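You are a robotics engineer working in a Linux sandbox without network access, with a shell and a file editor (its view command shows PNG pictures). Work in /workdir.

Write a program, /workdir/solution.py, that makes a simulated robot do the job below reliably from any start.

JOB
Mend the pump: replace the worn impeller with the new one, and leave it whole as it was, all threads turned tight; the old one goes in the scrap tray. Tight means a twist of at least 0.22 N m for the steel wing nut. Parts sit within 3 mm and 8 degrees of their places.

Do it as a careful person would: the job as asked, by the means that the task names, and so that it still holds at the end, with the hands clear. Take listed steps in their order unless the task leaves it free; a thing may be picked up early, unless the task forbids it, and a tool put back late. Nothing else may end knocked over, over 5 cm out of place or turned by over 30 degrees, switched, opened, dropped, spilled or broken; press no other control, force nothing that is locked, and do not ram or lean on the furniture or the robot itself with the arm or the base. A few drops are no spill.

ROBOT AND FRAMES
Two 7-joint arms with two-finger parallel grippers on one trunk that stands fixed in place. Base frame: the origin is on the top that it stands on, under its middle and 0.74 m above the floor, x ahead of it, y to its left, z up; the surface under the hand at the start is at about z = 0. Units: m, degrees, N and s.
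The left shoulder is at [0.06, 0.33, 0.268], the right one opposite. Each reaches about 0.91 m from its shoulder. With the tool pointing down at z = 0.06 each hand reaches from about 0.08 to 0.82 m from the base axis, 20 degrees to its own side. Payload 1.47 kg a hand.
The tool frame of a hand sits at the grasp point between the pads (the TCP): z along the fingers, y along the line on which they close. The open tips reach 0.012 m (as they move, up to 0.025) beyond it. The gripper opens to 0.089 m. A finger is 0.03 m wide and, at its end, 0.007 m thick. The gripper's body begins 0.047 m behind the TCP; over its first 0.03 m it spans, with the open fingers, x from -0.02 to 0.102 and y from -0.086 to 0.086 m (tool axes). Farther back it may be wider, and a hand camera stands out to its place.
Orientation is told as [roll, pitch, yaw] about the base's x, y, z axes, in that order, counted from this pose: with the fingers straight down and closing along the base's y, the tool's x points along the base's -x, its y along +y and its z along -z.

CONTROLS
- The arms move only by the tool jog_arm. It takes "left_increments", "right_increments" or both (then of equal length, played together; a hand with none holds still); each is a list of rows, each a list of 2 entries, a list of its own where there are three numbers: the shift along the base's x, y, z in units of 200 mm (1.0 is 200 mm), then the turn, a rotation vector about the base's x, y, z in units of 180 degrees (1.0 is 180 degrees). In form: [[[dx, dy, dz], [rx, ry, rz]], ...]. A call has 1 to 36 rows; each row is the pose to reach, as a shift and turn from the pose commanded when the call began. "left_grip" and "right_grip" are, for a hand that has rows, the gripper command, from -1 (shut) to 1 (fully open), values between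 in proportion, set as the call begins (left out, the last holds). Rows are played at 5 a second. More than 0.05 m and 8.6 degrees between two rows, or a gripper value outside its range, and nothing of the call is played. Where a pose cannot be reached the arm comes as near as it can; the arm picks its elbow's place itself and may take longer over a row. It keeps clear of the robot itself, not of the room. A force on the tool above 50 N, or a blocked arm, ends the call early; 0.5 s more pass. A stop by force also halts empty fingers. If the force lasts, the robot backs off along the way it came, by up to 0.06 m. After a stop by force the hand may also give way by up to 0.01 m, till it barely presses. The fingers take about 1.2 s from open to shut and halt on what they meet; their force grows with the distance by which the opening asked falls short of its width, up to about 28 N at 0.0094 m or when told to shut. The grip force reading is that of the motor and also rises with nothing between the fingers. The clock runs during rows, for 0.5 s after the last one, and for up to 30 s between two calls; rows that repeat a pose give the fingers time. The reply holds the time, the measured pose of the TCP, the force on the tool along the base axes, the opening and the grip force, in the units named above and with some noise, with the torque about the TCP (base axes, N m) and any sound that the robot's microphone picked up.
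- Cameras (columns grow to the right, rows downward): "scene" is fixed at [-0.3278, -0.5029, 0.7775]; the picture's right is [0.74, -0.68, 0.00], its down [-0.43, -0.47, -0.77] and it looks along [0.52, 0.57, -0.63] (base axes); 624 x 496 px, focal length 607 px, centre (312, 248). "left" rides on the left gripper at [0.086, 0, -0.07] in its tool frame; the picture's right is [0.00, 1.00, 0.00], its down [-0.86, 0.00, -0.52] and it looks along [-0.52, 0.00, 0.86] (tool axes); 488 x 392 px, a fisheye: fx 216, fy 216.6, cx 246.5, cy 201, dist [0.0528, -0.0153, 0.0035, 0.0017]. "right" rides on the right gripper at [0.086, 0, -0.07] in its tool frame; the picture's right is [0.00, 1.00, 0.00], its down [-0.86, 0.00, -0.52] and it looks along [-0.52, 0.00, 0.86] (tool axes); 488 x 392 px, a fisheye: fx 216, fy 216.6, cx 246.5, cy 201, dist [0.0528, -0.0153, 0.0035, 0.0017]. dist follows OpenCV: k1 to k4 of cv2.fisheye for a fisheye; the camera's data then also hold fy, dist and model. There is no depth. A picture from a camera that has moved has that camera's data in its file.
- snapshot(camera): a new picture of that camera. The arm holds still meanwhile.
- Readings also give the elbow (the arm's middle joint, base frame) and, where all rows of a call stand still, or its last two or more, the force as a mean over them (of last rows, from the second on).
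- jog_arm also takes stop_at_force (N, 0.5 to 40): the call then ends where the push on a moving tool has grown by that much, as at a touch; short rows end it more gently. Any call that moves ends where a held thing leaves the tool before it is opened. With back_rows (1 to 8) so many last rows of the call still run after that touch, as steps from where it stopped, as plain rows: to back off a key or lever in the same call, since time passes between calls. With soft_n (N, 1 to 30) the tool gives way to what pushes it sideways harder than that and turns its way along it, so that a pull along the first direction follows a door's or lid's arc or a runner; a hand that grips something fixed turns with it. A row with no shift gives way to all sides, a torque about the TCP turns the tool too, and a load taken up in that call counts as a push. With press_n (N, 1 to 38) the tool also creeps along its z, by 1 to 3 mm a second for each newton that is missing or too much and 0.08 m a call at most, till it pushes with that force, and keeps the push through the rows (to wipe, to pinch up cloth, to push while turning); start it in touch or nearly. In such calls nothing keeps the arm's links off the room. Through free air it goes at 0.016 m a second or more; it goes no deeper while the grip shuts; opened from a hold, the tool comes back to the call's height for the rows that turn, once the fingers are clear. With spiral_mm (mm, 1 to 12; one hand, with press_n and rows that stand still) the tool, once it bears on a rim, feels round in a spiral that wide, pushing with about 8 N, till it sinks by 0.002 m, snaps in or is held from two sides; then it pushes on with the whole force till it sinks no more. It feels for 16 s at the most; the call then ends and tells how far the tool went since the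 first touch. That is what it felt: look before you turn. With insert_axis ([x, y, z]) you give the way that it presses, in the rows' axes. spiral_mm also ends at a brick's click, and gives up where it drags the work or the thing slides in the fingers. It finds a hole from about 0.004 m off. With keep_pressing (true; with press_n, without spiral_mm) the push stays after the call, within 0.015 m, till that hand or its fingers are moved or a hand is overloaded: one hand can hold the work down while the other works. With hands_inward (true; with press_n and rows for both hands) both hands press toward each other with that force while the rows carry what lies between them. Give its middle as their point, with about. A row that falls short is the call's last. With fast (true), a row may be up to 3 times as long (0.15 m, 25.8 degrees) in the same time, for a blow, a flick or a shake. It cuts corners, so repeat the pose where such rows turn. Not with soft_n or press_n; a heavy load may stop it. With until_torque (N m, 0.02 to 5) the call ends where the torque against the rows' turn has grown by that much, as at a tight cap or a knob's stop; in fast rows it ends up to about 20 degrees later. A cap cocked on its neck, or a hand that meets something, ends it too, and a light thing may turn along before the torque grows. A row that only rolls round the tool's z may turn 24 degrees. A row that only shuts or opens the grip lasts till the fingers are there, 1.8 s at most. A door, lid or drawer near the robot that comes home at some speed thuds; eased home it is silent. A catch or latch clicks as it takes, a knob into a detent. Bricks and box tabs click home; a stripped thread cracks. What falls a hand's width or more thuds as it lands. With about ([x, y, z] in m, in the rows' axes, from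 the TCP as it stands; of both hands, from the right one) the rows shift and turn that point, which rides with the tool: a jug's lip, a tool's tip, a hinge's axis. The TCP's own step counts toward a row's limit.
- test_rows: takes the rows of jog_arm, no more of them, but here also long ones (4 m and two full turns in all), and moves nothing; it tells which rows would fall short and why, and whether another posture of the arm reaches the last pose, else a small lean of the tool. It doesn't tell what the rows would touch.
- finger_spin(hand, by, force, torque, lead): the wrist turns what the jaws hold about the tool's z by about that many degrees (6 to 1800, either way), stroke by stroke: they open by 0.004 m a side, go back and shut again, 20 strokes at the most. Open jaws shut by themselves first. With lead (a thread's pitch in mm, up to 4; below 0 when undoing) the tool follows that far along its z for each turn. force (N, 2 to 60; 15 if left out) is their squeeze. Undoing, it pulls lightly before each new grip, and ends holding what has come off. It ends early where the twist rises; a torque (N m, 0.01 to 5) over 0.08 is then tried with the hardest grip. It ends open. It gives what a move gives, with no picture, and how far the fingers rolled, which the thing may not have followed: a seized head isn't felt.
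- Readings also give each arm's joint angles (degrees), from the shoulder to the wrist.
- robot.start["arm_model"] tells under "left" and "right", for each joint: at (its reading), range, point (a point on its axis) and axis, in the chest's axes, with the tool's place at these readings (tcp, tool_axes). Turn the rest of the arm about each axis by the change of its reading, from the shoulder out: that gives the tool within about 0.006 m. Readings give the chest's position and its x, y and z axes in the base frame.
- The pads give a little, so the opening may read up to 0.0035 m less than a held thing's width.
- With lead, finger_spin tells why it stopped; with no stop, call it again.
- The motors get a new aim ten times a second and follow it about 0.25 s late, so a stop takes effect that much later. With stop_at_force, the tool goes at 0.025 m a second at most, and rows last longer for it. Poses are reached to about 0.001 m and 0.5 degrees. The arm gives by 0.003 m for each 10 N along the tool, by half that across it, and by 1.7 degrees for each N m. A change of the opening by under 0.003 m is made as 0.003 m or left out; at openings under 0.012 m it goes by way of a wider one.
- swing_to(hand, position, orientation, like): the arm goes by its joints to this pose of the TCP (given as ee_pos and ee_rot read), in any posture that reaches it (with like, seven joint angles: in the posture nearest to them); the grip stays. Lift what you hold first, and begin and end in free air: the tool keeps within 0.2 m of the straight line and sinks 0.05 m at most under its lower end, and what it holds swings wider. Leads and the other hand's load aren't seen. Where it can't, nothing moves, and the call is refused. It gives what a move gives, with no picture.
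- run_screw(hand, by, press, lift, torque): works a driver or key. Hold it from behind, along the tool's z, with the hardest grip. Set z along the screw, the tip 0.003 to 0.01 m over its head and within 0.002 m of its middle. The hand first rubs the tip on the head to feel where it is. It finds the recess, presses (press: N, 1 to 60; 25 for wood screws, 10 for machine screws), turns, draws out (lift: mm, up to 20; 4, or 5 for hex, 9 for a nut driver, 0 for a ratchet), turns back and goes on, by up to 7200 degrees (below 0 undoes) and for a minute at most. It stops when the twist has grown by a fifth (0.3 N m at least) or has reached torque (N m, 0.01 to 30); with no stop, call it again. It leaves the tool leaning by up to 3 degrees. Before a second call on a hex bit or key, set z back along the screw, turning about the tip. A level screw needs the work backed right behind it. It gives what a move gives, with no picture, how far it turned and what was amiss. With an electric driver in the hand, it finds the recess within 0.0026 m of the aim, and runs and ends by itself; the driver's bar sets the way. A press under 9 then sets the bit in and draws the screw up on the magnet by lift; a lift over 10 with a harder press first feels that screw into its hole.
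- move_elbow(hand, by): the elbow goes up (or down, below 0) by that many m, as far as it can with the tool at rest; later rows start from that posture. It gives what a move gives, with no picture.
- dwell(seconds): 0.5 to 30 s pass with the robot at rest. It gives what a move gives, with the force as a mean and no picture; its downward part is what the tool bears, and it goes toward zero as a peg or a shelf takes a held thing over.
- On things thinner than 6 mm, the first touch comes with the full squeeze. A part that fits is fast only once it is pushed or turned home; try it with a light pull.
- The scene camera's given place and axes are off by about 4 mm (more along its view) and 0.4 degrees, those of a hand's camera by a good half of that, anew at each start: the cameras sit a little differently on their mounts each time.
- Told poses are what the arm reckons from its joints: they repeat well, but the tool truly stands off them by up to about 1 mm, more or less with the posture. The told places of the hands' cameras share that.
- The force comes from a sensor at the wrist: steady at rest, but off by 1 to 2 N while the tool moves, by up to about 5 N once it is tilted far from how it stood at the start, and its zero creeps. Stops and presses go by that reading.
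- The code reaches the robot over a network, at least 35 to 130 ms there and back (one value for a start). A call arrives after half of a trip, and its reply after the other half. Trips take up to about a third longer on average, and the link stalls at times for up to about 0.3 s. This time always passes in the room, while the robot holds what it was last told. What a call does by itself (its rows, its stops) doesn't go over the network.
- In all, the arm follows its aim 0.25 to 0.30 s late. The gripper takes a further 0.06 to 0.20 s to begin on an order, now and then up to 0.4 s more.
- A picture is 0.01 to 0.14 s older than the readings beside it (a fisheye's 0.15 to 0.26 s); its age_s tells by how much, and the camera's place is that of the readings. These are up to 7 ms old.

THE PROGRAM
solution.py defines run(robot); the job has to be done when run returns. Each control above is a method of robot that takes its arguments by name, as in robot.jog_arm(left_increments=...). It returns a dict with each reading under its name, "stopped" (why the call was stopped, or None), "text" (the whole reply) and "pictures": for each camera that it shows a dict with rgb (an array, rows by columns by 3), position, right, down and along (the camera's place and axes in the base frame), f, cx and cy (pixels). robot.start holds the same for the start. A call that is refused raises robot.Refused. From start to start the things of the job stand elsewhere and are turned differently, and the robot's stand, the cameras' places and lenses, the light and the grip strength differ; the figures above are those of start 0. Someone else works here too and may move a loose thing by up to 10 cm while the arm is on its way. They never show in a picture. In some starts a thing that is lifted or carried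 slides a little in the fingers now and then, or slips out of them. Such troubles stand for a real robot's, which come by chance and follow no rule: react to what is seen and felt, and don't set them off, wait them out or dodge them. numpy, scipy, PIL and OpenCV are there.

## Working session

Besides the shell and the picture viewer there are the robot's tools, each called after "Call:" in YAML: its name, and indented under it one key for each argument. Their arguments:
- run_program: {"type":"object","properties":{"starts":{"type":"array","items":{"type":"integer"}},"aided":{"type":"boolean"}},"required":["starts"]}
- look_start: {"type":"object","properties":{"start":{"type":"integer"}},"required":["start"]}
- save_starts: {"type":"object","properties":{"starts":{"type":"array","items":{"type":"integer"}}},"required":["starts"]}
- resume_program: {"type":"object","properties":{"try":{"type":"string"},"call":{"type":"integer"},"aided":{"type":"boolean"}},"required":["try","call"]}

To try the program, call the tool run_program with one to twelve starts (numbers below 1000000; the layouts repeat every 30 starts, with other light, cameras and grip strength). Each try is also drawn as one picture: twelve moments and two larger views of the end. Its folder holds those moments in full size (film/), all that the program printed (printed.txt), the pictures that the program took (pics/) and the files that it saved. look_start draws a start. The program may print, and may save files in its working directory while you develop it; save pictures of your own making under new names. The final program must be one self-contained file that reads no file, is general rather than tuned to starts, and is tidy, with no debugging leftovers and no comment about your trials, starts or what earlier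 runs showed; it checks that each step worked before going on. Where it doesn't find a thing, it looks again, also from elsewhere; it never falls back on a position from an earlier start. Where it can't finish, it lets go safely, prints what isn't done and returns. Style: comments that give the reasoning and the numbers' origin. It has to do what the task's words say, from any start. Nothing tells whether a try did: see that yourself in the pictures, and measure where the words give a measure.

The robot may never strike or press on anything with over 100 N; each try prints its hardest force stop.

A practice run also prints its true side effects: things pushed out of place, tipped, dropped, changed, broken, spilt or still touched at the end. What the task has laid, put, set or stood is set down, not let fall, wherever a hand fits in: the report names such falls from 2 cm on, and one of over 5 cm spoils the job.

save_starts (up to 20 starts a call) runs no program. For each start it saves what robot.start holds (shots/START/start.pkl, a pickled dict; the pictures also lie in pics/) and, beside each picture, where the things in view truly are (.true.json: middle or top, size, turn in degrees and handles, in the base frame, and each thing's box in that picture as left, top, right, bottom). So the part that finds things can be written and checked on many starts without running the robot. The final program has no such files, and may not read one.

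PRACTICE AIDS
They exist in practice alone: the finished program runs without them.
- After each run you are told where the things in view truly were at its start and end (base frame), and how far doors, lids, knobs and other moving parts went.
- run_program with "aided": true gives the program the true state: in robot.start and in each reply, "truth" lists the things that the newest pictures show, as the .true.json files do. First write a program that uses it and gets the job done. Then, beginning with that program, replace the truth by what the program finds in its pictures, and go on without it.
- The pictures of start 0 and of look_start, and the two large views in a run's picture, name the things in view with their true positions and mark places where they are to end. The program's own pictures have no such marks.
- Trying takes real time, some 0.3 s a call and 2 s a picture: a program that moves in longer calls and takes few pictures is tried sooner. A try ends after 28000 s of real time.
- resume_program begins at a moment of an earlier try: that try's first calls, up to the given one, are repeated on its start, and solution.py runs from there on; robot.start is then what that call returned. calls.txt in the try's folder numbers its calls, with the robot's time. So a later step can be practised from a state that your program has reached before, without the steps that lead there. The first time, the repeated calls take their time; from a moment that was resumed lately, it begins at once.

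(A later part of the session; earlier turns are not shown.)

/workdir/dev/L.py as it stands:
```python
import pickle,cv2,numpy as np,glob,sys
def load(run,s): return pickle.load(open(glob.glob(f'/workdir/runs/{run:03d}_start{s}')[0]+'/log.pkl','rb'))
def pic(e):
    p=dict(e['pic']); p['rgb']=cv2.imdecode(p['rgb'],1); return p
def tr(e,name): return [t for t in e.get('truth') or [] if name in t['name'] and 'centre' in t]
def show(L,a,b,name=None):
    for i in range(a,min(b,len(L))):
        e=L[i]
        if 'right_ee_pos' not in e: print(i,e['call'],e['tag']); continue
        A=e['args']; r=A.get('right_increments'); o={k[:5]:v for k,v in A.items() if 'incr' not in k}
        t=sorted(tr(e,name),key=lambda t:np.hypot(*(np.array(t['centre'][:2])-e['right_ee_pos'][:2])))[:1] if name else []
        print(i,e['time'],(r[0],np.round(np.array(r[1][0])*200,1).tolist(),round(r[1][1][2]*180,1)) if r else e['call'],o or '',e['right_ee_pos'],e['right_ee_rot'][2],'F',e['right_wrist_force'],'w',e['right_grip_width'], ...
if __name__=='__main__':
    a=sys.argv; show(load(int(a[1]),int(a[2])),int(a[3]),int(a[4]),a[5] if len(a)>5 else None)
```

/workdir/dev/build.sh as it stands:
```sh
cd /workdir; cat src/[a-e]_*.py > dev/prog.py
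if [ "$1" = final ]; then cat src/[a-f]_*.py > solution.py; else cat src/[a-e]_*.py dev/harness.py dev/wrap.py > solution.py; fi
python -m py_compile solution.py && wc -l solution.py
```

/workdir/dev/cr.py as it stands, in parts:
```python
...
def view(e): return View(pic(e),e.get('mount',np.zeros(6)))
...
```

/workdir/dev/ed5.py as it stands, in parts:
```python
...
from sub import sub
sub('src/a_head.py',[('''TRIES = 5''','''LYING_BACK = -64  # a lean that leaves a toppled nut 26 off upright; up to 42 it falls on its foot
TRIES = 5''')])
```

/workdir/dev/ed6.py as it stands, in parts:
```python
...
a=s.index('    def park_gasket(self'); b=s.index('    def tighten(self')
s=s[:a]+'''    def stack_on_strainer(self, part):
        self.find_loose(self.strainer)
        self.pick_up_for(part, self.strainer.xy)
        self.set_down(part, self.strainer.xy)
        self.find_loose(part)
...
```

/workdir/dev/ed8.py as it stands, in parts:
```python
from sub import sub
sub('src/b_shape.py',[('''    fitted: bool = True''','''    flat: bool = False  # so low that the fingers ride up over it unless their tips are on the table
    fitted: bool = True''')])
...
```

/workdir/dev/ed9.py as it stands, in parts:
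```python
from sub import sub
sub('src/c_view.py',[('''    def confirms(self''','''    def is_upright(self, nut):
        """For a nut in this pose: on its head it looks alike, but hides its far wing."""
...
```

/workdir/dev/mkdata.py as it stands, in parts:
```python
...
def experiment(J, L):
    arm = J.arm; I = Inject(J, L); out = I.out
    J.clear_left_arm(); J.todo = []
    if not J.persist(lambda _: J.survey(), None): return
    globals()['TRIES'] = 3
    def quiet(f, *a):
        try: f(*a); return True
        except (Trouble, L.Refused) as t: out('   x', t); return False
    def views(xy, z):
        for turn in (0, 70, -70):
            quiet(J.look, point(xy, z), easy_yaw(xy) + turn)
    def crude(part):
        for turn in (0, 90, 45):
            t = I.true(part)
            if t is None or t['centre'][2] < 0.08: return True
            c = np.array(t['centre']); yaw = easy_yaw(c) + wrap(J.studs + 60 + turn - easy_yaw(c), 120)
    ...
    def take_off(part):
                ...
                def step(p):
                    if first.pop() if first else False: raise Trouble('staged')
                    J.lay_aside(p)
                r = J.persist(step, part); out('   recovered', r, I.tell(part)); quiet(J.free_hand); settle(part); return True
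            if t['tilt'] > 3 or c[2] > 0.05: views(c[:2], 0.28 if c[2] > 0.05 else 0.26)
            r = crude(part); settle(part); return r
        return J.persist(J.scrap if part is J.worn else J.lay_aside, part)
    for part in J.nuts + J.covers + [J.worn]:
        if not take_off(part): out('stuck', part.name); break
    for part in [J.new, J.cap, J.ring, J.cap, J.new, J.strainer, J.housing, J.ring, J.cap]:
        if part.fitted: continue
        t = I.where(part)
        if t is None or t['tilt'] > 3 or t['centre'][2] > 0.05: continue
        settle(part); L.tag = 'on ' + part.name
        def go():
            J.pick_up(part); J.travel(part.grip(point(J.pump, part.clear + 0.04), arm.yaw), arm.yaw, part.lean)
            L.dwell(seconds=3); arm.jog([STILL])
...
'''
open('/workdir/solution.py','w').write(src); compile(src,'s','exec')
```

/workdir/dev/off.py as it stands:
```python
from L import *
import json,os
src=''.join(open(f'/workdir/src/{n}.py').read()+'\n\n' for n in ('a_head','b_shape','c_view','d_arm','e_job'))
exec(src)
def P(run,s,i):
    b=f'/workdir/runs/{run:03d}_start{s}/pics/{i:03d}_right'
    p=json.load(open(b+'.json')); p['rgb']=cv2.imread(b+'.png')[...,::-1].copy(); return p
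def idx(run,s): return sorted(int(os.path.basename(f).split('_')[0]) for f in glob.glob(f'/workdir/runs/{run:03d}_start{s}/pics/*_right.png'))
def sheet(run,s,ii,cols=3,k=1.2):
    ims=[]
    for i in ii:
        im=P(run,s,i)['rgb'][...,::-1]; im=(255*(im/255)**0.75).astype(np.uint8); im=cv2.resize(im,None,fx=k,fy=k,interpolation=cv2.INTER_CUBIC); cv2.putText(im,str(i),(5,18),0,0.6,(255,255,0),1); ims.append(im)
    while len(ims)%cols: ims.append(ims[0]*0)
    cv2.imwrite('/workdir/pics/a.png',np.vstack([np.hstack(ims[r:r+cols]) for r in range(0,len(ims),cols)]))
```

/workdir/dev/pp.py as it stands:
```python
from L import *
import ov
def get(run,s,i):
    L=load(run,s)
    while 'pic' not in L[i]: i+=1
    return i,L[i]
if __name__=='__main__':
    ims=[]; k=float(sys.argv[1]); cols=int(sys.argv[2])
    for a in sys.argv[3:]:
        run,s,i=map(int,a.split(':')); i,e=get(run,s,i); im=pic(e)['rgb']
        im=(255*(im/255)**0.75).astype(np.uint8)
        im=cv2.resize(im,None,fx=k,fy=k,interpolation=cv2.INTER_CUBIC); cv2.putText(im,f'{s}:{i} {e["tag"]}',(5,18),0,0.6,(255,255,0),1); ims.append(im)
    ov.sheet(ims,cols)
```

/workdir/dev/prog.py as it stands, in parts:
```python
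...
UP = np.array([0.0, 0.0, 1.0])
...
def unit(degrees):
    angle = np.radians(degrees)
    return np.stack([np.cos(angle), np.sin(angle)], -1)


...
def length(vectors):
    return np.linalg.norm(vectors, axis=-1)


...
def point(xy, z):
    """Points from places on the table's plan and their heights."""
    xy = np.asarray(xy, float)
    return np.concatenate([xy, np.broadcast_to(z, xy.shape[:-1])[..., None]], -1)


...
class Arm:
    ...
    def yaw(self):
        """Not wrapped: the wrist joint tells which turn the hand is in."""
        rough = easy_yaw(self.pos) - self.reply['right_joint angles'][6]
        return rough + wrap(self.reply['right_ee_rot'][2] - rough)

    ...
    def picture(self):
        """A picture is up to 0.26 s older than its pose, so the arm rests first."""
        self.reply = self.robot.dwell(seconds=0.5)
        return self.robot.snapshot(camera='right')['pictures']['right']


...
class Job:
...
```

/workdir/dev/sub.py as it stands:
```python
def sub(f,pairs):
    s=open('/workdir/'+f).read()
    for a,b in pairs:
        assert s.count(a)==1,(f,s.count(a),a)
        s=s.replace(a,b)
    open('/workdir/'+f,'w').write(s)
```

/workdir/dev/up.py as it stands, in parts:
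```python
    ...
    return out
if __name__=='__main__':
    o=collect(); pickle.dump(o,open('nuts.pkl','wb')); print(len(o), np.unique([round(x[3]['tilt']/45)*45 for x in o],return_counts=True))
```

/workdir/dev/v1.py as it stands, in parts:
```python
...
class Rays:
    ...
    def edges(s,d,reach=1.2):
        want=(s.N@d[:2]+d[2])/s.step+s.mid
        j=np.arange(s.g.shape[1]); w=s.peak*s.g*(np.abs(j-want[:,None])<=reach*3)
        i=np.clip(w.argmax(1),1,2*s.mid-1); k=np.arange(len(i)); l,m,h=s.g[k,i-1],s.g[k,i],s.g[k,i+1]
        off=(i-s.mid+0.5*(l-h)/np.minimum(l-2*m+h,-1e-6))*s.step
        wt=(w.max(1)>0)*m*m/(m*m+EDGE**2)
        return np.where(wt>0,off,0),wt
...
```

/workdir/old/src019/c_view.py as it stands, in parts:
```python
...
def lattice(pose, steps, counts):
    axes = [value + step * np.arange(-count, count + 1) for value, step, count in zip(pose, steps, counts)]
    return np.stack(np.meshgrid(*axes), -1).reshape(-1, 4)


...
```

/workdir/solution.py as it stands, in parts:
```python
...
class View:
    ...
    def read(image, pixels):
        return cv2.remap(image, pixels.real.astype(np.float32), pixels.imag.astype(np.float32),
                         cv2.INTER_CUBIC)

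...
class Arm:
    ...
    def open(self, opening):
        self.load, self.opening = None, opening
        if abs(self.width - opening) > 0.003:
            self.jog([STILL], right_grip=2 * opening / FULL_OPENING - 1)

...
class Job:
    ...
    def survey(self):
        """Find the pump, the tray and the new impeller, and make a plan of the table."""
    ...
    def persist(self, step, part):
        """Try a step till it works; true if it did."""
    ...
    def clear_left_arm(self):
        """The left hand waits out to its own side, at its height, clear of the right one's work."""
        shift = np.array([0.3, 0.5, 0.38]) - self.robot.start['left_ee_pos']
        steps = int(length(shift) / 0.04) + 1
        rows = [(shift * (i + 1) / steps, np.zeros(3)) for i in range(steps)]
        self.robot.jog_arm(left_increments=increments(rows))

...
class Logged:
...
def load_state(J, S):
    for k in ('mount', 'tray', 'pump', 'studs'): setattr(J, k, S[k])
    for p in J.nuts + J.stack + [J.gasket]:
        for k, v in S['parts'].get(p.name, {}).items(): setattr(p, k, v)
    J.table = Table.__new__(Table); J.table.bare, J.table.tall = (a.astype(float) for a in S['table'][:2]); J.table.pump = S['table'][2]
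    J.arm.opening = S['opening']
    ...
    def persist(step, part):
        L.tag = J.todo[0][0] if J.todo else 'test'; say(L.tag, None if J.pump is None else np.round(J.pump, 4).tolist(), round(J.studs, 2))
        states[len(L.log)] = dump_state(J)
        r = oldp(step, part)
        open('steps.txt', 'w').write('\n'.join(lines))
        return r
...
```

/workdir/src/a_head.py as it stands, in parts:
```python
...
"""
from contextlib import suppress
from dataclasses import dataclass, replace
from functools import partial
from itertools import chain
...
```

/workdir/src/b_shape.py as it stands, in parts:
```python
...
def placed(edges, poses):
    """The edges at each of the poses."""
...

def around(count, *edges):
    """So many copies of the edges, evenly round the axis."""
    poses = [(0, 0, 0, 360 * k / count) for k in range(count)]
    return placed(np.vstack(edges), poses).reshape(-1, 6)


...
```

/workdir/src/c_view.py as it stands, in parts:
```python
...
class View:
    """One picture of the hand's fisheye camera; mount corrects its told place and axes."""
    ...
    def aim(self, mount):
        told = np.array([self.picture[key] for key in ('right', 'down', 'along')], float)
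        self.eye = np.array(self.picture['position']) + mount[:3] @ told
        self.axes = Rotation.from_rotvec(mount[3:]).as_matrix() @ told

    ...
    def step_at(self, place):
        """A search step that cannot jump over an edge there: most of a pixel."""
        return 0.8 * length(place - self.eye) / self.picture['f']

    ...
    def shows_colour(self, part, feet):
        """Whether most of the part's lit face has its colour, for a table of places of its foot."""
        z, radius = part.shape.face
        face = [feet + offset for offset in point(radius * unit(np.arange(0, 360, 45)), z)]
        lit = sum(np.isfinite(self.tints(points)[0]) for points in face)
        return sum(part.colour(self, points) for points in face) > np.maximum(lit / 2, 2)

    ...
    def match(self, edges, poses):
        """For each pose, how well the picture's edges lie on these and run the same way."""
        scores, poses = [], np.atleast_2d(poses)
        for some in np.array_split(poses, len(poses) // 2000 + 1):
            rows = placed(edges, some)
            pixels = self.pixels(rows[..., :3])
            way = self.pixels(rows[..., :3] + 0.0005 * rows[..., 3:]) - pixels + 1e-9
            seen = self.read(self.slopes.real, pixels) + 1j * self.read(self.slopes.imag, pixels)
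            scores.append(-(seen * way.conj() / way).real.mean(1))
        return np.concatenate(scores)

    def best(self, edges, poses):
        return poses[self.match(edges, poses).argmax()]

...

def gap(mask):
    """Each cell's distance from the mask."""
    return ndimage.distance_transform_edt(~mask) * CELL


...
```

```bash
cd /workdir/dev; python - <<'E'
s=open('mkdata.py').read()
s=s.replace("""    J.clear_left_arm(); J.todo = []
    if not J.persist(lambda _: J.survey(), None): return
""","""    J.todo = []
    if 'STATE' in globals(): load_state(J, STATE)
    else:
        J.clear_left_arm()
        if not J.persist(lambda _: J.survey(), None): return
""").replace("        if not take_off(part): out","        if part.fitted and not take_off(part): out")
s=s.replace("open('/workdir/solution.py','w')","""import sys,pickle,base64,zlib
if len(sys.argv)>3:
    run,s,idx=sys.argv[1:4]; S=pickle.load(open(f'/workdir/runs/{int(run):03d}_start{s}/states.pkl','rb')); S=S[max(k for k in S if k<=int(idx))]
    src+=f'''
import base64, zlib
STATE = pickle.loads(zlib.decompress(base64.b64decode({base64.b64encode(zlib.compress(pickle.dumps(S)))!r})))
'''
open('/workdir/solution.py','w')""")
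open('mkdata.py','w').write(s)
E
python mkdata.py 43 84 269
```

```text
1468 solution.py
```

Call:
resume_program:
  try: "043_start84"
  call: 269
  aided: true

```text
start 84: the program ran to its end; ended at 458 s after 0 calls; force stops 0; side effects: none; picture: runs/047_start84/film.png
truly, at the start (base frame, m): pump gasket middle [0.175, 0.0, 0.101], turned -90.0 degrees; new impeller middle [0.072, -0.151, 0.013], turned 155.0 degrees; pump housing middle [0.184, -0.008, 0.129], turned -90.0 degrees; pump strainer middle [0.175, 0.0, 0.164], turned -90.0 degrees; steel wing nut middle [0.237, 0.0, 0.177], turned -90.0 degrees; steel wing nut middle [0.144, 0.054, 0.177], turned -90.0 degrees; steel wing nut middle [0.144, -0.054, 0.177], turned -90.0 degrees; scrap tray top [0.257, -0.28, 0.004], turned 93.0 degrees; pump leaflet middle [0.45, 0.027, 0.133], turned -86.0 degrees; pump motor middle [0.175, 0.0, 0.088], turned -90.0 degrees; scrap tray middle [0.257, -0.28, 0.014], turned -87.0 degrees; slide box middle [0.28, -0.51, 0.01], turned -94.0 degrees
truly, at the end (base frame, m): new impeller middle [0.072, -0.151, 0.013], turned 155.0 degrees; pump housing middle [0.184, -0.008, 0.129], turned -90.0 degrees; pump strainer middle [0.175, 0.0, 0.164], turned -90.0 degrees; steel wing nut middle [0.351, -0.399, 0.01], turned -139.0 degrees; steel wing nut middle [0.431, -0.42, 0.01], turned -152.0 degrees; steel wing nut middle [0.52, -0.379, 0.01], turned -137.0 degrees; scrap tray top [0.257, -0.28, 0.004], turned 93.0 degrees; slide box middle [0.28, -0.51, 0.01], turned -94.0 degrees; scrap tray middle [0.257, -0.28, 0.014], turned -87.0 degrees; mailer leaflet middle [0.534, -0.76, 0.133], turned -90.0 degrees; green mailer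 left lid wing middle [0.274, -0.664, 0.002], turned to 0.0 degrees (shut 90.0, open 0.0); pump leaflet middle [0.45, 0.027, 0.133], turned -86.0 degrees; green mailer tuck flap middle [0.353, -0.76, 0.002], turned to -0.0 degrees (shut 90.0, open 0.0); green mailer left back ear middle [0.191, -0.657, 0.002], turned to 0.0 degrees (shut 90.0, open 0.0)
truly, parts that move: green mailer left lid wing turns from 90 (shut) to 0 (open) degrees: 0 at the start, 0 to 0 on the way, 0 at the end; green mailer left inner wall turns from 90 (shut) to 0 (open) degrees: -0 at the start, -0 to -0 on the way, -0 at the end; green mailer left back ear turns from 90 (shut) to 0 (open) degrees: 0 at the start, 0 to 0 on the way, 0 at the end; green mailer left wall top turns from 90 (shut) to 0 (open) degrees: -0 at the start, -0 to -0 on the way, -0 at the end; green mailer left outer wall turns from 90 (shut) to 0 (open) degrees: -0 at the start, -0 to -0 on the way, -0 at the end; green mailer tuck flap turns from 90 (shut) to 0 (open) degrees: -0 at the start, -0 to -0 on the way, -0 at the end
0/0s e 1464, in run
    if 'experiment' in globals(): experiment(J, L)
                                  ~~~~~
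~~~~~~~~~~^^^^^^
  File "solution.py", line 1512, in experiment
    arm = J.arm; I = Inject(J, L); out = I.out
                     ~~~~~~^^^^^^
  File "solution.py", line 1474, in __init__
    s.rng = np.random.default_rng(int(abs(sum(L.start['right_ee_pos']) + sum(L.start['right_joint angles']) + L.start['pictures']['scene']['f']) * 1e4))
                                                                                                              ~~~~~~~~~~~~~~~~~~~^^^^^^^^^
KeyError: 'scene'
```

```bash
cd /workdir/dev; sed -i "s/ + L.start\['pictures'\]\['scene'\]\['f'\]) \* 1e4))/) * 1e4 + time.time()))/" inject.py; grep -n default_rng inject.py; python mkdata.py 43 84 269
```

```text
6:        s.rng = np.random.default_rng(int(abs(sum(L.start['right_ee_pos']) + sum(L.start['right_joint angles'])) * 1e4 + time.time()))
1468 solution.py
```

Call:
resume_program:
  try: "043_start84"
  call: 269
  aided: true

```text
start 84: the program ran to its end; ended at 865 s after 316 calls; force stops 0; side effects: none; picture: runs/048_start84/film.png
truly, at the start (base frame, m): pump gasket middle [0.175, 0.0, 0.101], turned -90.0 degrees; new impeller middle [0.072, -0.151, 0.013], turned 155.0 degrees; pump housing middle [0.184, -0.008, 0.129], turned -90.0 degrees; pump strainer middle [0.175, 0.0, 0.164], turned -90.0 degrees; steel wing nut middle [0.237, 0.0, 0.177], turned -90.0 degrees; steel wing nut middle [0.144, 0.054, 0.177], turned -90.0 degrees; steel wing nut middle [0.144, -0.054, 0.177], turned -90.0 degrees; scrap tray top [0.257, -0.28, 0.004], turned 93.0 degrees; pump leaflet middle [0.45, 0.027, 0.133], turned -86.0 degrees; pump motor middle [0.175, 0.0, 0.088], turned -90.0 degrees; scrap tray middle [0.257, -0.28, 0.014], turned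 -87.0 degrees; slide box middle [0.28, -0.51, 0.01], turned -94.0 degrees
truly, at the end (base frame, m): pump gasket middle [0.201, 0.145, 0.002], turned -92.0 degrees; new impeller middle [0.175, 0.0, 0.125], turned 161.0 degrees; pump housing middle [0.21, 0.135, 0.029], turned -91.0 degrees; wear ring middle [0.273, -0.115, 0.027], turned -57.0 degrees; pump strainer middle [0.326, -0.16, 0.028], turned -143.0 degrees; impeller cap middle [0.295, -0.138, 0.022], turned -166.0 degrees; steel wing nut middle [0.351, -0.399, 0.01], turned -139.0 degrees; steel wing nut middle [0.431, -0.42, 0.01], turned -152.0 degrees; steel wing nut middle [0.52, -0.379, 0.01], turned -137.0 degrees; worn impeller middle [0.254, -0.29, 0.017], turned -94.0 degrees; scrap tray top [0.254, -0.286, 0.004], turned 92.0 degrees; scrap tray middle [0.254, -0.286, 0.014], turned -88.0 degrees; slide box middle [0.28, -0.51, 0.01], turned -94.0 degrees; pump leaflet middle [0.456, 0.027, 0.133], turned -84.0 degrees
truly, parts that move: green mailer left lid wing turns from 90 (shut) to 0 (open) degrees: 0 at the start, 0 to 0 on the way, 0 at the end; green mailer tuck flap turns from 90 (shut) to 0 (open) degrees: -0 at the start, -0 to -0 on the way, -0 at the end; green mailer left back ear turns from 90 (shut) to 0 (open) degrees: 0 at the start, 0 to 0 on the way, 0 at the end; green mailer left inner wall turns from 90 (shut) to 0 (open) degrees: -0 at the start, -0 to -0 on the way, -0 at the end; green mailer left wall top turns from 90 (shut) to 0 (open) degrees: -0 at the start, -0 to -0 on the way, -0 at the end
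213/743s Trouble: the worn impeller slipped out of the fingers
```

```bash
cd /workdir; cat runs/048_start84/drops.txt
```

```text
14    x the strainer was dropped
17 DROP off strainer ([0.0, -0.001], np.float64(0.253)) -> ([-0.001, 0.001], 'r 0.001', 'z', [0.139, 0.189], 'tilt', 0)
17    seated
28    x the strainer was dropped
31 DROP off strainer ([0.077, -0.084], np.float64(0.286)) -> ([0.148, -0.141], 'r 0.204', 'z', [-0.019, 0.073], 'tilt', 168)
62    x the wear ring was dropped
65 DROP off wear ring ([0.023, -0.029], np.float64(0.285)) -> ([0.098, -0.114], 'r 0.151', 'z', [-0.004, 0.058], 'tilt', 125)
91    x the housing was dropped
94 DROP off housing ([-0.0, -0.001], np.float64(0.139)) -> ([0.009, -0.008], 'r 0.012', 'z', [0.103, 0.155], 'tilt', 0)
94    seated
104    x the housing slipped out of the fingers
140    x the impeller cap was dropped
143 DROP off impeller cap ([0.024, -0.032], np.float64(0.285)) -> ([0.12, -0.138], 'r 0.182', 'z', [0.011, 0.032], 'tilt', 160)
172    x the worn impeller was dropped
175 DROP off worn impeller ([-0.001, 0.0], np.float64(0.18)) -> ([0.0, 0.0], 'r 0.000', 'z', [0.112, 0.138], 'tilt', 0)
175    seated
189    x the worn impeller was dropped
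192 DROP off worn impeller ([-0.001, -0.001], np.float64(0.205)) -> ([0.0, 0.0], 'r 0.000', 'z', [0.112, 0.138], 'tilt', 0)
192    seated
203    x the worn impeller slipped out of the fingers
262    x the new impeller was dropped
265 DROP on new impeller ([0.0, -0.0], np.float64(0.187)) -> ([-0.0, 0.0], 'r 0.000', 'z', [0.112, 0.138], 'tilt', 0)
300    x the housing was dropped
303 DROP on housing ([0.024, 0.14], np.float64(0.209)) -> ([0.035, 0.135], 'r 0.140', 'z', [0.003, 0.055], 'tilt', 0)
```

```bash
cd /workdir/dev; python - <<'E'
from L import *
L=load(48,84)
print([(i,e['tag'][:14]) for i,e in enumerate(L) if 'pic' in e])
E
```

```text
[(5, 'off strainer'), (16, 'off strainer'), (19, 'off strainer'), (30, 'off strainer'), (34, 'dropped strain'), (39, 'dropped strain'), (44, 'dropped strain'), (50, 'off wear ring'), (64, 'off wear ring'), (68, 'dropped wear r'), (73, 'dropped wear r'), (78, 'dropped wear r'), (84, 'off housing'), (93, 'off housing'), (96, 'off housing'), (108, 'test'), (126, 'test'), (131, 'off impeller c'), (142, 'off impeller c'), (146, 'dropped impell'), (151, 'dropped impell'), (156, 'dropped impell'), (163, 'off worn impel'), (174, 'off worn impel'), (178, 'off worn impel'), (191, 'off worn impel'), (195, 'off worn impel'), (208, 'test'), (217, 'test'), (221, 'test'), (229, 'test'), (237, 'test'), (241, 'test'), (242, 'test'), (248, 'on new impelle'), (252, 'on new impelle'), (264, 'on new impelle'), (267, 'dropped new im'), (270, 'dropped new im'), (273, 'dropped new im'), (274, 'dropped new im'), (275, 'dropped new im'), (276, 'dropped new im'), (277, 'dropped new im'), (278, 'dropped new im'), (279, 'dropped new im'), (285, 'on housing'), (289, 'on housing'), (302, 'on housing'), (303, 'on housing'), (304, 'on housing'), (305, 'on housing'),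 (306, 'on housing'), (310, 'on housing'), (313, 'on housing')]
```

```bash
cd /workdir/dev; python pp.py 1.0 3 48:84:34 48:84:39 48:84:68 48:84:73 48:84:146 48:84:156
```

```text
(no output)
```

View /workdir/pics/a.png

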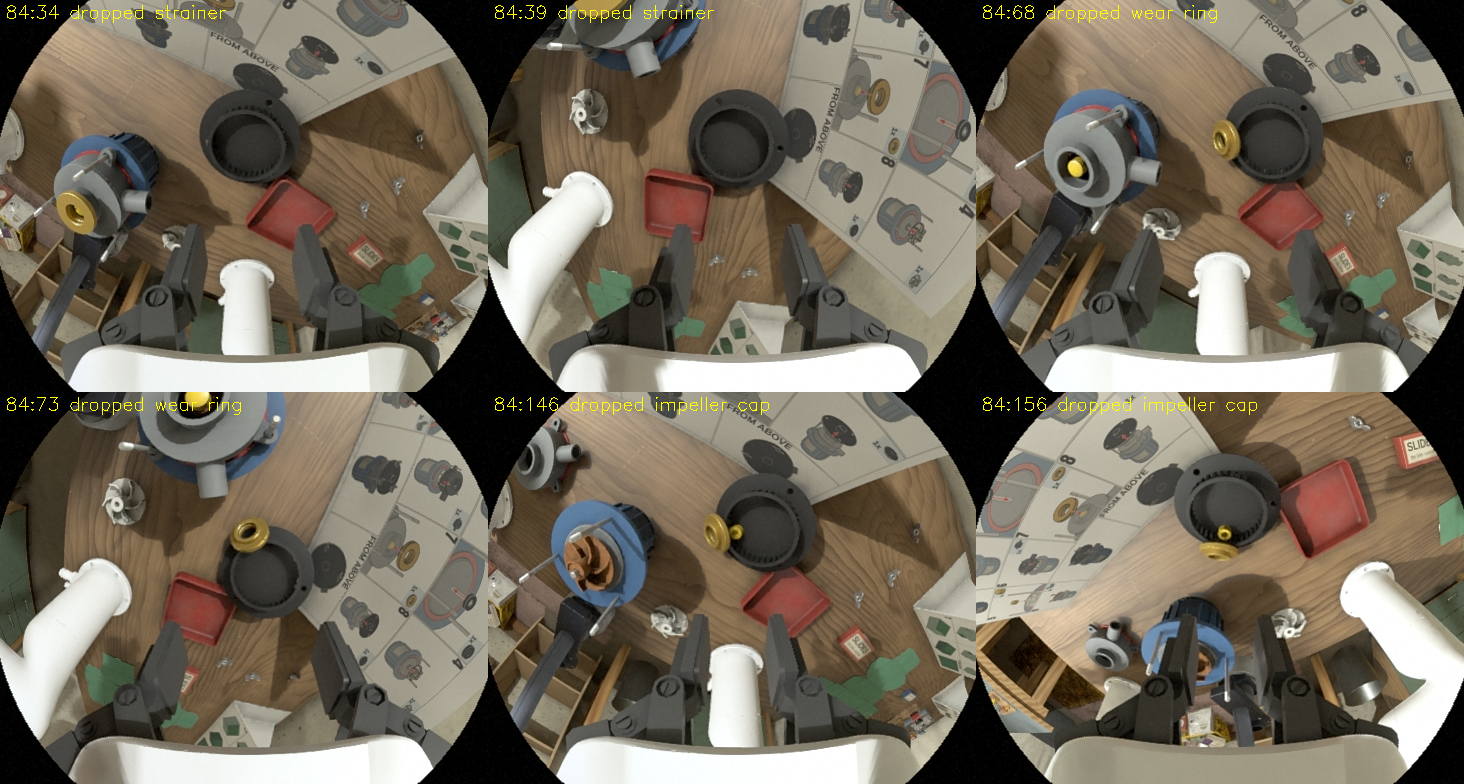

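```bash
cd /workdir; nproc; uptime; python - <<'E'
import sys; sys.path.insert(0,'dev')
from sub import sub
sub('src/b_shape.py',[('''def around(count''','''def tilted(edges, poses):
    """The same for poses that have a turn about x and y in place of the yaw."""
    turns = Rotation.from_rotvec(point(poses[:, 3:], 0), degrees=True).as_matrix().transpose(0, 2, 1)
    return np.concatenate([edges[:, :3] @ turns + poses[:, None, :3], edges[:, 3:] @ turns], -1)


def around(count''')])
sub('src/c_view.py',[('''            rows = placed(edges, some)
''','''            rows = (placed if some.shape[1] == 4 else tilted)(edges, some)
''')])
E
cat > dev/ak.py <<'E'
from off import *
import time,copy
def askew(self, part, near, N=40000, keep=100, kids=60, sched=(3,2.5,2,1.5,1.2,0.9,0.7,0.5,0.3,0.2), SP=0.1, seed=0):
    random=np.random.default_rng(seed)
    z,radius=part.shape.face; edges=part.shape.rims-np.r_[0,0,z,0,0,0]
    poses=np.r_[near,0.11,0,0]+random.uniform(-1,1,(400000,5))*(SP,SP,0.11,30,30)
    poses=poses[self.shows_colour(part,(poses[:,:3]-z*UP).reshape(400,-1,3)).ravel()][:N]
    if not len(poses): return None,0
    soft=copy.copy(self)
    for blur in sched:
        soft.slopes=ndimage.gaussian_filter(self.slopes,blur)
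        s=soft.match(edges,poses); o=np.argsort(-s)[:keep]; poses=poses[o]
        best=poses[0]
        kid=np.repeat(poses,kids,0); sight=kid[:,:3]-self.eye
        px=length(sight)[:,None]/self.picture['f']*blur*random.uniform(0,1,(len(kid),1))
        n=random.normal(size=(len(kid),6))*px
        kid[:,:3]+=n[:,:3]+sight*n[:,3:4]/part.shape.radius
        kid[:,3:]+=np.degrees(2*n[:,4:]/part.shape.radius)
        kid[:,3:]=np.clip(kid[:,3:],-35,35)
        poses=np.r_[poses,kid]
    return best,self.match(edges,best)[0]
class R: 
    start={}; Refused=Exception
J=Job(R()); PARTS={p.name:p for p in J.stack}
def cases():
    try: return pickle.load(open('ak.pkl','rb'))
    except Exception: pass
    out=[]
    for s in (62,64,70,71,73,76,77,78,81,83):
        L=load(43,s); seen=set()
        for i,e in enumerate(L):
            for name,pose,score,ok in e.get('fits',[]):
                if ok and i>60 and name in PARTS and name!='motor' and pose[2]>0.05 and name not in seen and e['pic']['position'][2]>0.3:
                    seen.add(name); out.append((s,i,name,pose,score,e['pic'],e['mount']))
    pickle.dump(out,open('ak.pkl','wb')); return out
def one(a):
    k,(s,i,name,pose,score,p,mount),kw=a
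    rng=np.random.default_rng(k); part=PARTS[name]
    v=View(pic({'pic':p}),mount)
    t=rng.uniform(0,25)*unit(rng.uniform(0,360)); Rm=Rotation.from_rotvec([*t,0],degrees=True)
    c=pose[:3]+part.shape.face[0]*UP
    v.eye=c+Rm.apply(v.eye-c); v.axes=Rm.apply(v.axes)
    t0=time.time(); b,sc=askew(v,part,c[:2]+rng.uniform(-0.05,0.05,2),**kw)
    return name,s,round(score,2),round(float(sc),2),round(1e3*length(b[:3]-c),1),round(length(b[3:]-t),1),round(time.time()-t0,1)
if __name__=='__main__':
    from multiprocessing import Pool
    cv2.setNumThreads(1)
    kw=eval(sys.argv[1]) if len(sys.argv)>1 else {}
    r=Pool(4).map(one,[(k,c,kw) for k,c in enumerate(cases())])
    for n in PARTS:
        x=[a for a in r if a[0]==n]
        if x: print(n,'t',x[0][-1],sum(a[4]<5 and a[5]<8 for a in x),'/',len(x),' '.join(f'{a[2]}>{a[3]}:{a[4]:.0f}/{a[5]:.0f}' for a in x))
E
cd dev; export OMP_NUM_THREADS=1; time python ak.py
```

```text
2
 10:48:07 up 16:39,  0 users,  load average: 0.01, 0.03, 0.00
strainer t 11.8 10 / 10 1.68>1.74:0/1 1.39>1.42:0/0 1.49>1.55:0/1 1.22>1.26:0/1 1.44>1.5:0/1 1.31>1.35:0/1 1.56>1.6:0/1 1.61>1.61:0/0 1.23>1.26:0/1 1.43>1.47:0/1
wear ring t 6.5 10 / 10 2.07>2.14:1/2 2.02>2.1:0/2 2.02>2.05:1/3 1.86>1.93:1/4 2.02>2.09:2/4 2.22>2.26:0/2 2.36>2.39:0/2 2.25>2.31:0/2 1.79>1.84:1/4 2.1>2.2:0/3
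housing t 13.3 10 / 10 2.16>2.21:1/0 2.16>2.21:0/0 2.16>2.26:1/1 1.93>2.0:1/1 2.25>2.27:0/1 2.15>2.18:0/1 2.35>2.37:0/0 2.36>2.38:0/0 1.79>1.85:1/0 2.15>2.21:1/1
impeller cap t 3.6 3 / 10 2.34>2.39:5/3 2.58>2.61:3/2 2.33>2.5:24/33 2.31>2.4:6/3 2.37>2.36:23/29 2.36>2.58:26/37 2.53>2.55:3/1 2.52>2.62:25/38 2.25>2.32:5/2 2.39>2.23:26/34
worn impeller t 8.5 10 / 10 1.21>1.39:1/1 1.25>1.45:1/0 1.2>1.32:1/1 1.11>1.35:3/2 1.22>1.4:1/1 1.19>1.4:2/1 1.17>1.36:2/2 1.24>1.36:1/0 1.16>1.34:3/2 1.17>1.34:2/1
new impeller t 8.8 10 / 10 1.8>2.28:2/2 1.92>2.3:2/1 1.83>2.23:1/2 1.77>2.15:2/2 1.89>2.25:2/2 1.91>2.34:1/2 1.91>2.39:2/1 2.04>2.41:1/1 1.64>2.06:3/1 1.88>2.33:2/1
real	2m10.617s
user	3m49.534s
sys	0m15.624s
```

```bash
cd /workdir; python - <<'E'
import sys; sys.path.insert(0,'dev')
from sub import sub
sub('src/a_head.py',[("from contextlib import suppress\n","from contextlib import suppress\nfrom copy import copy\n")])
sub('src/c_view.py',[('''    def best(self, edges, poses):''','''    def blurred(self, pixels):
        soft = copy(self)
        soft.slopes = ndimage.gaussian_filter(self.slopes, pixels)
        return soft

    def best(self, edges, poses):'''),
('''def gap(mask):''','''def find_askew(views, part, near):
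    """A part at any height and at a tilt of up to 30: its face's middle, its axis, and its score.

    Five unknowns are too many for a lattice. So random poses are tried on blurred edges, and the best
    are tried again with small changes on sharper and sharper ones.
    """
    random, shape = np.random.default_rng(0), part.shape
    edges = shape.rims - np.r_[0, 0, shape.face[0], 0, 0, 0]
    poses = np.r_[near, 0.11, 0, 0] + random.uniform(-1, 1, (600, 600, 5)) * (0.12, 0.12, 0.11, 30, 30)
    coloured = sum(view.shows_colour(part, poses[..., :3] - shape.face[0] * UP) for view in views)
    poses = poses.reshape(-1, 5)[np.argsort(-coloured.ravel())[:30000]]
    for blur in (3, 2.5, 2, 1.5, 1.2, 0.9, 0.7, 0.5, 0.3, 0.2):
        scores = np.mean([view.blurred(blur).match(edges, poses) for view in views], 0)
        best = poses[np.argsort(-scores)[:100]]
        # Steps of up to the blur; a tilt has to move the rim twice as far to show as much.
        steps = blur * views[0].step_at(best[0, :3]) * np.r_[1, 1, 2, [np.degrees(2 / shape.radius)] * 2]
        changes = random.normal(size=(60, 100, 5)) * np.linspace(0, 1.3, 60)[:, None, None]
        poses = (best + steps * changes).reshape(-1, 5)
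    axis = Rotation.from_rotvec([*best[0, 3:], 0], degrees=True).apply(UP)
    return best[0, :3], axis, scores.max()


def gap(mask):''')])
E
cat > dev/ak2.py <<'E'
from off import *
import time
class R: 
    start={}; Refused=Exception
J=Job(R()); PARTS={p.name:p for p in J.stack}
def cases():
    try: return pickle.load(open('ak2.pkl','rb'))
    except Exception: pass
    out=[]
    for s in (62,64,70,71,73,76):
        L=load(43,s); seen={}
        for i,e in enumerate(L):
            for name,pose,score,ok in e.get('fits',[]):
                if ok and i>20 and name in PARTS and name!='motor' and pose[2]>0.05 and e['pic']['position'][2]>0.3:
                    seen.setdefault(name,[]).append((pose,e['pic'],L[-1] and [x for x in L if 'mount' in x][-1]['mount']))
        for n,v in seen.items():
            if len(v)>1: out.append((s,n,[v[0],v[-1]]))
    pickle.dump(out,open('ak2.pkl','wb')); return out
def one(a):
    k,(s,name,vs)=a
    rng=np.random.default_rng(k); part=PARTS[name]
    t=rng.uniform(0,25)*unit(rng.uniform(0,360)); Rm=Rotation.from_rotvec([*t,0],degrees=True)
    c=vs[0][0][:3]+part.shape.face[0]*UP; views=[]
    for j,(pose,p,mount) in enumerate(vs):
        v=View(pic({'pic':p}),mount); Rz=Rm*Rotation.from_euler('z',70*j,degrees=True)
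        v.eye=c+Rz.apply(v.eye-pose[:3]-part.shape.face[0]*UP); v.axes=Rz.apply(v.axes); views.append(v)
    t0=time.time(); b,ax,sc=find_askew(views,part,c[:2]+rng.uniform(-0.05,0.05,2))
    return name,s,round(float(sc),2),round(1e3*length(b-c),1),round(np.degrees(length(ax-Rm.apply(UP))),1),round(time.time()-t0,1)
def real(a):
    tag,views,name,near=a
    b,ax,sc=find_askew(views,PARTS[name],np.array(near))
    return f'{tag} {name}: {np.round(b,3)} tilt {np.degrees(np.arccos(ax[2])):.0f} score {sc:.2f}'
if __name__=='__main__':
    from multiprocessing import Pool
    cv2.setNumThreads(1)
    if sys.argv[1]=='syn':
        r=Pool(2).map(one,list(enumerate(cases())))
        for n in PARTS:
            x=[a for a in r if a[0]==n]
            if x: print(n,'t',x[0][-1],' '.join(f'{a[2]}:{a[3]:.0f}/{a[4]:.0f}' for a in x))
    else:
        L=load(48,84); m=[x for x in L if 'mount' in x][-1]['mount']; jobs=[]
        for tag,ii,near in (('a',(34,39,44),(0.28,-0.1)),('b',(68,73,78),(0.25,-0.08)),('c',(146,151,156),(0.25,-0.1)),('d',(267,270,273),(0.18,0))):
            views=[View(pic(L[i]),m) for i in ii]
            jobs+=[(tag,views,n,near) for n in PARTS if n!='motor']
        views=[View(P(46,68,i),np.zeros(6)) for i in idx(46,68)[-4:-1]]; print([v.eye for v in views])
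        jobs+=[('68',views,'strainer',views[0].eye[:2]/2+views[1].eye[:2]/2)]
        print('\n'.join(Pool(2).map(real,jobs)))
E
cd dev; export OMP_NUM_THREADS=1; time python ak2.py syn; time python ak2.py real
```

```text
strainer t 13.0 1.06:5/1 1.22:2/1 0.98:0/1 1.2:1/0 1.6:0/1 1.3:2/0
wear ring t 9.1 2.06:0/3 2.06:0/2 2.0:1/4 1.9:1/3 2.04:0/2 2.23:0/2
housing t 15.4 2.16:0/1 2.24:0/0 2.18:0/1 2.01:0/1 2.23:0/0 2.17:0/1
impeller cap t 5.4 1.96:0/2 2.64:168/50 1.88:0/2 2.28:77/54 2.01:196/26 2.59:72/56
[array([0.2584, 0.0713, 0.33  ]), array([0.1998, 0.1331, 0.3302]), array([0.117 , 0.1135, 0.3307])]
a strainer: [ 0.322 -0.143  0.028] tilt 12 score 1.62
a wear ring: [ 0.179 -0.015  0.124] tilt 43 score 1.20
a housing: [0.175 0.    0.141] tilt 0 score 0.99
a impeller cap: [ 0.21  -0.045  0.145] tilt 52 score 1.75
a worn impeller: [ 0.158 -0.223  0.035] tilt 53 score 0.91
a new impeller: [ 0.191 -0.025  0.141] tilt 33 score 0.80
b strainer: [ 0.326 -0.161  0.029] tilt 20 score 1.18
b wear ring: [ 0.277 -0.119  0.023] tilt 52 score 0.97
b housing: [0.175 0.    0.14 ] tilt 1 score 1.75
b impeller cap: [0.175 0.    0.151] tilt 2 score 2.39
b worn impeller: [ 0.16  -0.007  0.148] tilt 7 score 0.79
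b new impeller: [ 0.16  -0.008  0.147] tilt 7 score 0.79
c strainer: [ 0.326 -0.161  0.028] tilt 20 score 1.22
c wear ring: [ 0.17  -0.215  0.046] tilt 56 score 1.42
c housing: [ 0.322 -0.159  0.039] tilt 27 score 0.69
c impeller cap: [ 0.294 -0.138  0.028] tilt 16 score 1.80
c worn impeller: [ 0.145 -0.006  0.009] tilt 57 score 0.77
c new impeller: [ 0.315 -0.178  0.087] tilt 34 score 0.73
d strainer: [0.175 0.001 0.103] tilt 3 score 1.49
d wear ring: [ 0.276 -0.118  0.027] tilt 58 score 1.31
d housing: [ 0.163 -0.009  0.111] tilt 24 score 0.64
d impeller cap: [ 0.272 -0.117  0.032] tilt 57 score 1.37
d worn impeller: [0.175 0.    0.121] tilt 2 score 1.94
d new impeller: [0.175 0.    0.121] tilt 1 score 1.95
68 strainer: [0.177 0.05  0.177] tilt 2 score 0.84
real	1m50.910s
user	3m1.643s
sys	0m12.879s

real	2m35.601s
user	4m34.829s
sys	0m10.734s
```

```bash
cd /workdir; python - <<'E'
s=open('src/c_view.py').read()
a=s.index('def find_askew'); b=s.index('def gap(mask)')
s=s[:a]+'''def find_askew(views, part, near):
    """A part at any height and tilt that shows its top: its face's middle, its axis and its score.

    Five unknowns are too many for a lattice. So random poses are tried on blurred edges, and the best
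    are tried again with small changes on sharper and sharper ones.
    """
    random, face = np.random.default_rng(0), part.shape.face[0] * UP
    edges = part.shape.rims - np.r_[face, 0, 0, 0]
    middle, span = np.r_[near, 0.115, 0, 0], np.array([0.12, 0.12, 0.11, 32, 32])
    poses = middle + span * random.uniform(-1, 1, (600, 600, 5))
    for blur in (3, 2.5, 2, 1.5, 1.2, 0.9, 0.7, 0.5, 0.3, 0.2):
        coloured = sum(view.shows_colour(part, poses[..., :3] - face) for view in views)
        poses = poses[coloured > len(views) / 2][:30000]
        if not len(poses):
            return None, None, 0.0
        scores = np.mean([view.blurred(blur).match(edges, poses) for view in views], 0)
        best = poses[np.argsort(-scores)[:100]]
        # Steps of up to the blur; a change of height or tilt has to be twice as large to show.
        turn = np.degrees(2 / part.shape.radius)
        steps = blur * views[0].step_at(best[0, :3]) * np.array([1, 1, 2, turn, turn])
        changes = random.normal(size=(60, *best.shape)) * np.linspace(0, 1.3, 60)[:, None, None]
        poses = np.clip(best + steps * changes, middle - span, middle + span)
    axis = Rotation.from_rotvec([*best[0, 3:], 0], degrees=True).apply(UP)
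    return best[0, :3], axis, scores.max()


'''+s[b:]
open('src/c_view.py','w').write(s)
E
cd dev; sed -i "s/    return f'{tag} {name}: /    if b is None: return f'{tag} {name}: none'\n    return f'{tag} {name}: /" ak2.py; export OMP_NUM_THREADS=1; time python ak2.py syn; time python ak2.py real
```

```text
strainer t 10.2 1.06:5/1 1.22:2/1 0.98:0/1 1.2:1/0 1.6:0/1 1.3:2/0
wear ring t 5.4 2.06:1/3 2.06:0/2 2.0:1/4 1.89:1/3 2.04:0/2 2.23:0/2
housing t 11.8 2.16:0/1 2.24:0/1 2.18:0/1 2.01:0/1 2.23:0/0 2.17:0/0
impeller cap t 3.8 1.96:0/2 2.06:0/4 1.88:0/3 1.91:0/5 1.93:0/1 1.99:0/3
[array([0.2584, 0.0713, 0.33  ]), array([0.1998, 0.1331, 0.3302]), array([0.117 , 0.1135, 0.3307])]
a strainer: [ 0.322 -0.143  0.028] tilt 12 score 1.62
a wear ring: [0.176 0.    0.163] tilt 1 score 1.36
a housing: [0.175 0.    0.141] tilt 0 score 0.99
a impeller cap: [ 0.202 -0.014  0.164] tilt 37 score 1.82
a worn impeller: [ 0.181 -0.11   0.006] tilt 9 score 0.39
a new impeller: [ 0.219 -0.035  0.12 ] tilt 40 score 0.87
b strainer: [ 0.326 -0.161  0.029] tilt 20 score 1.18
b wear ring: [ 0.275 -0.117  0.026] tilt 45 score 0.91
b housing: [0.175 0.    0.14 ] tilt 1 score 1.75
b impeller cap: [0.175 0.    0.151] tilt 2 score 2.39
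b worn impeller: [ 0.173 -0.12   0.006] tilt 31 score 0.31
b new impeller: [ 0.185 -0.015  0.128] tilt 30 score 0.81
c strainer: [ 0.326 -0.161  0.028] tilt 20 score 1.22
c wear ring: [ 0.274 -0.116  0.026] tilt 44 score 0.83
c housing: [ 0.322 -0.159  0.039] tilt 27 score 0.69
c impeller cap: [ 0.294 -0.138  0.028] tilt 16 score 1.80
c worn impeller: [ 0.186 -0.011  0.121] tilt 24 score 0.50
c new impeller: [ 0.315 -0.178  0.087] tilt 33 score 0.72
d strainer: [0.175 0.001 0.103] tilt 3 score 1.49
d wear ring: [ 0.275 -0.118  0.027] tilt 45 score 1.17
d housing: [ 0.163 -0.009  0.111] tilt 24 score 0.64
d impeller cap: [ 0.272 -0.119  0.028] tilt 45 score 1.31
d worn impeller: [0.062 0.086 0.108] tilt 35 score 0.27
d new impeller: [0.175 0.    0.121] tilt 2 score 1.94
68 strainer: [0.177 0.05  0.177] tilt 2 score 0.84
real	1m31.455s
user	2m43.927s
sys	0m13.751s

real	1m55.005s
user	3m27.798s
sys	0m9.864s
```

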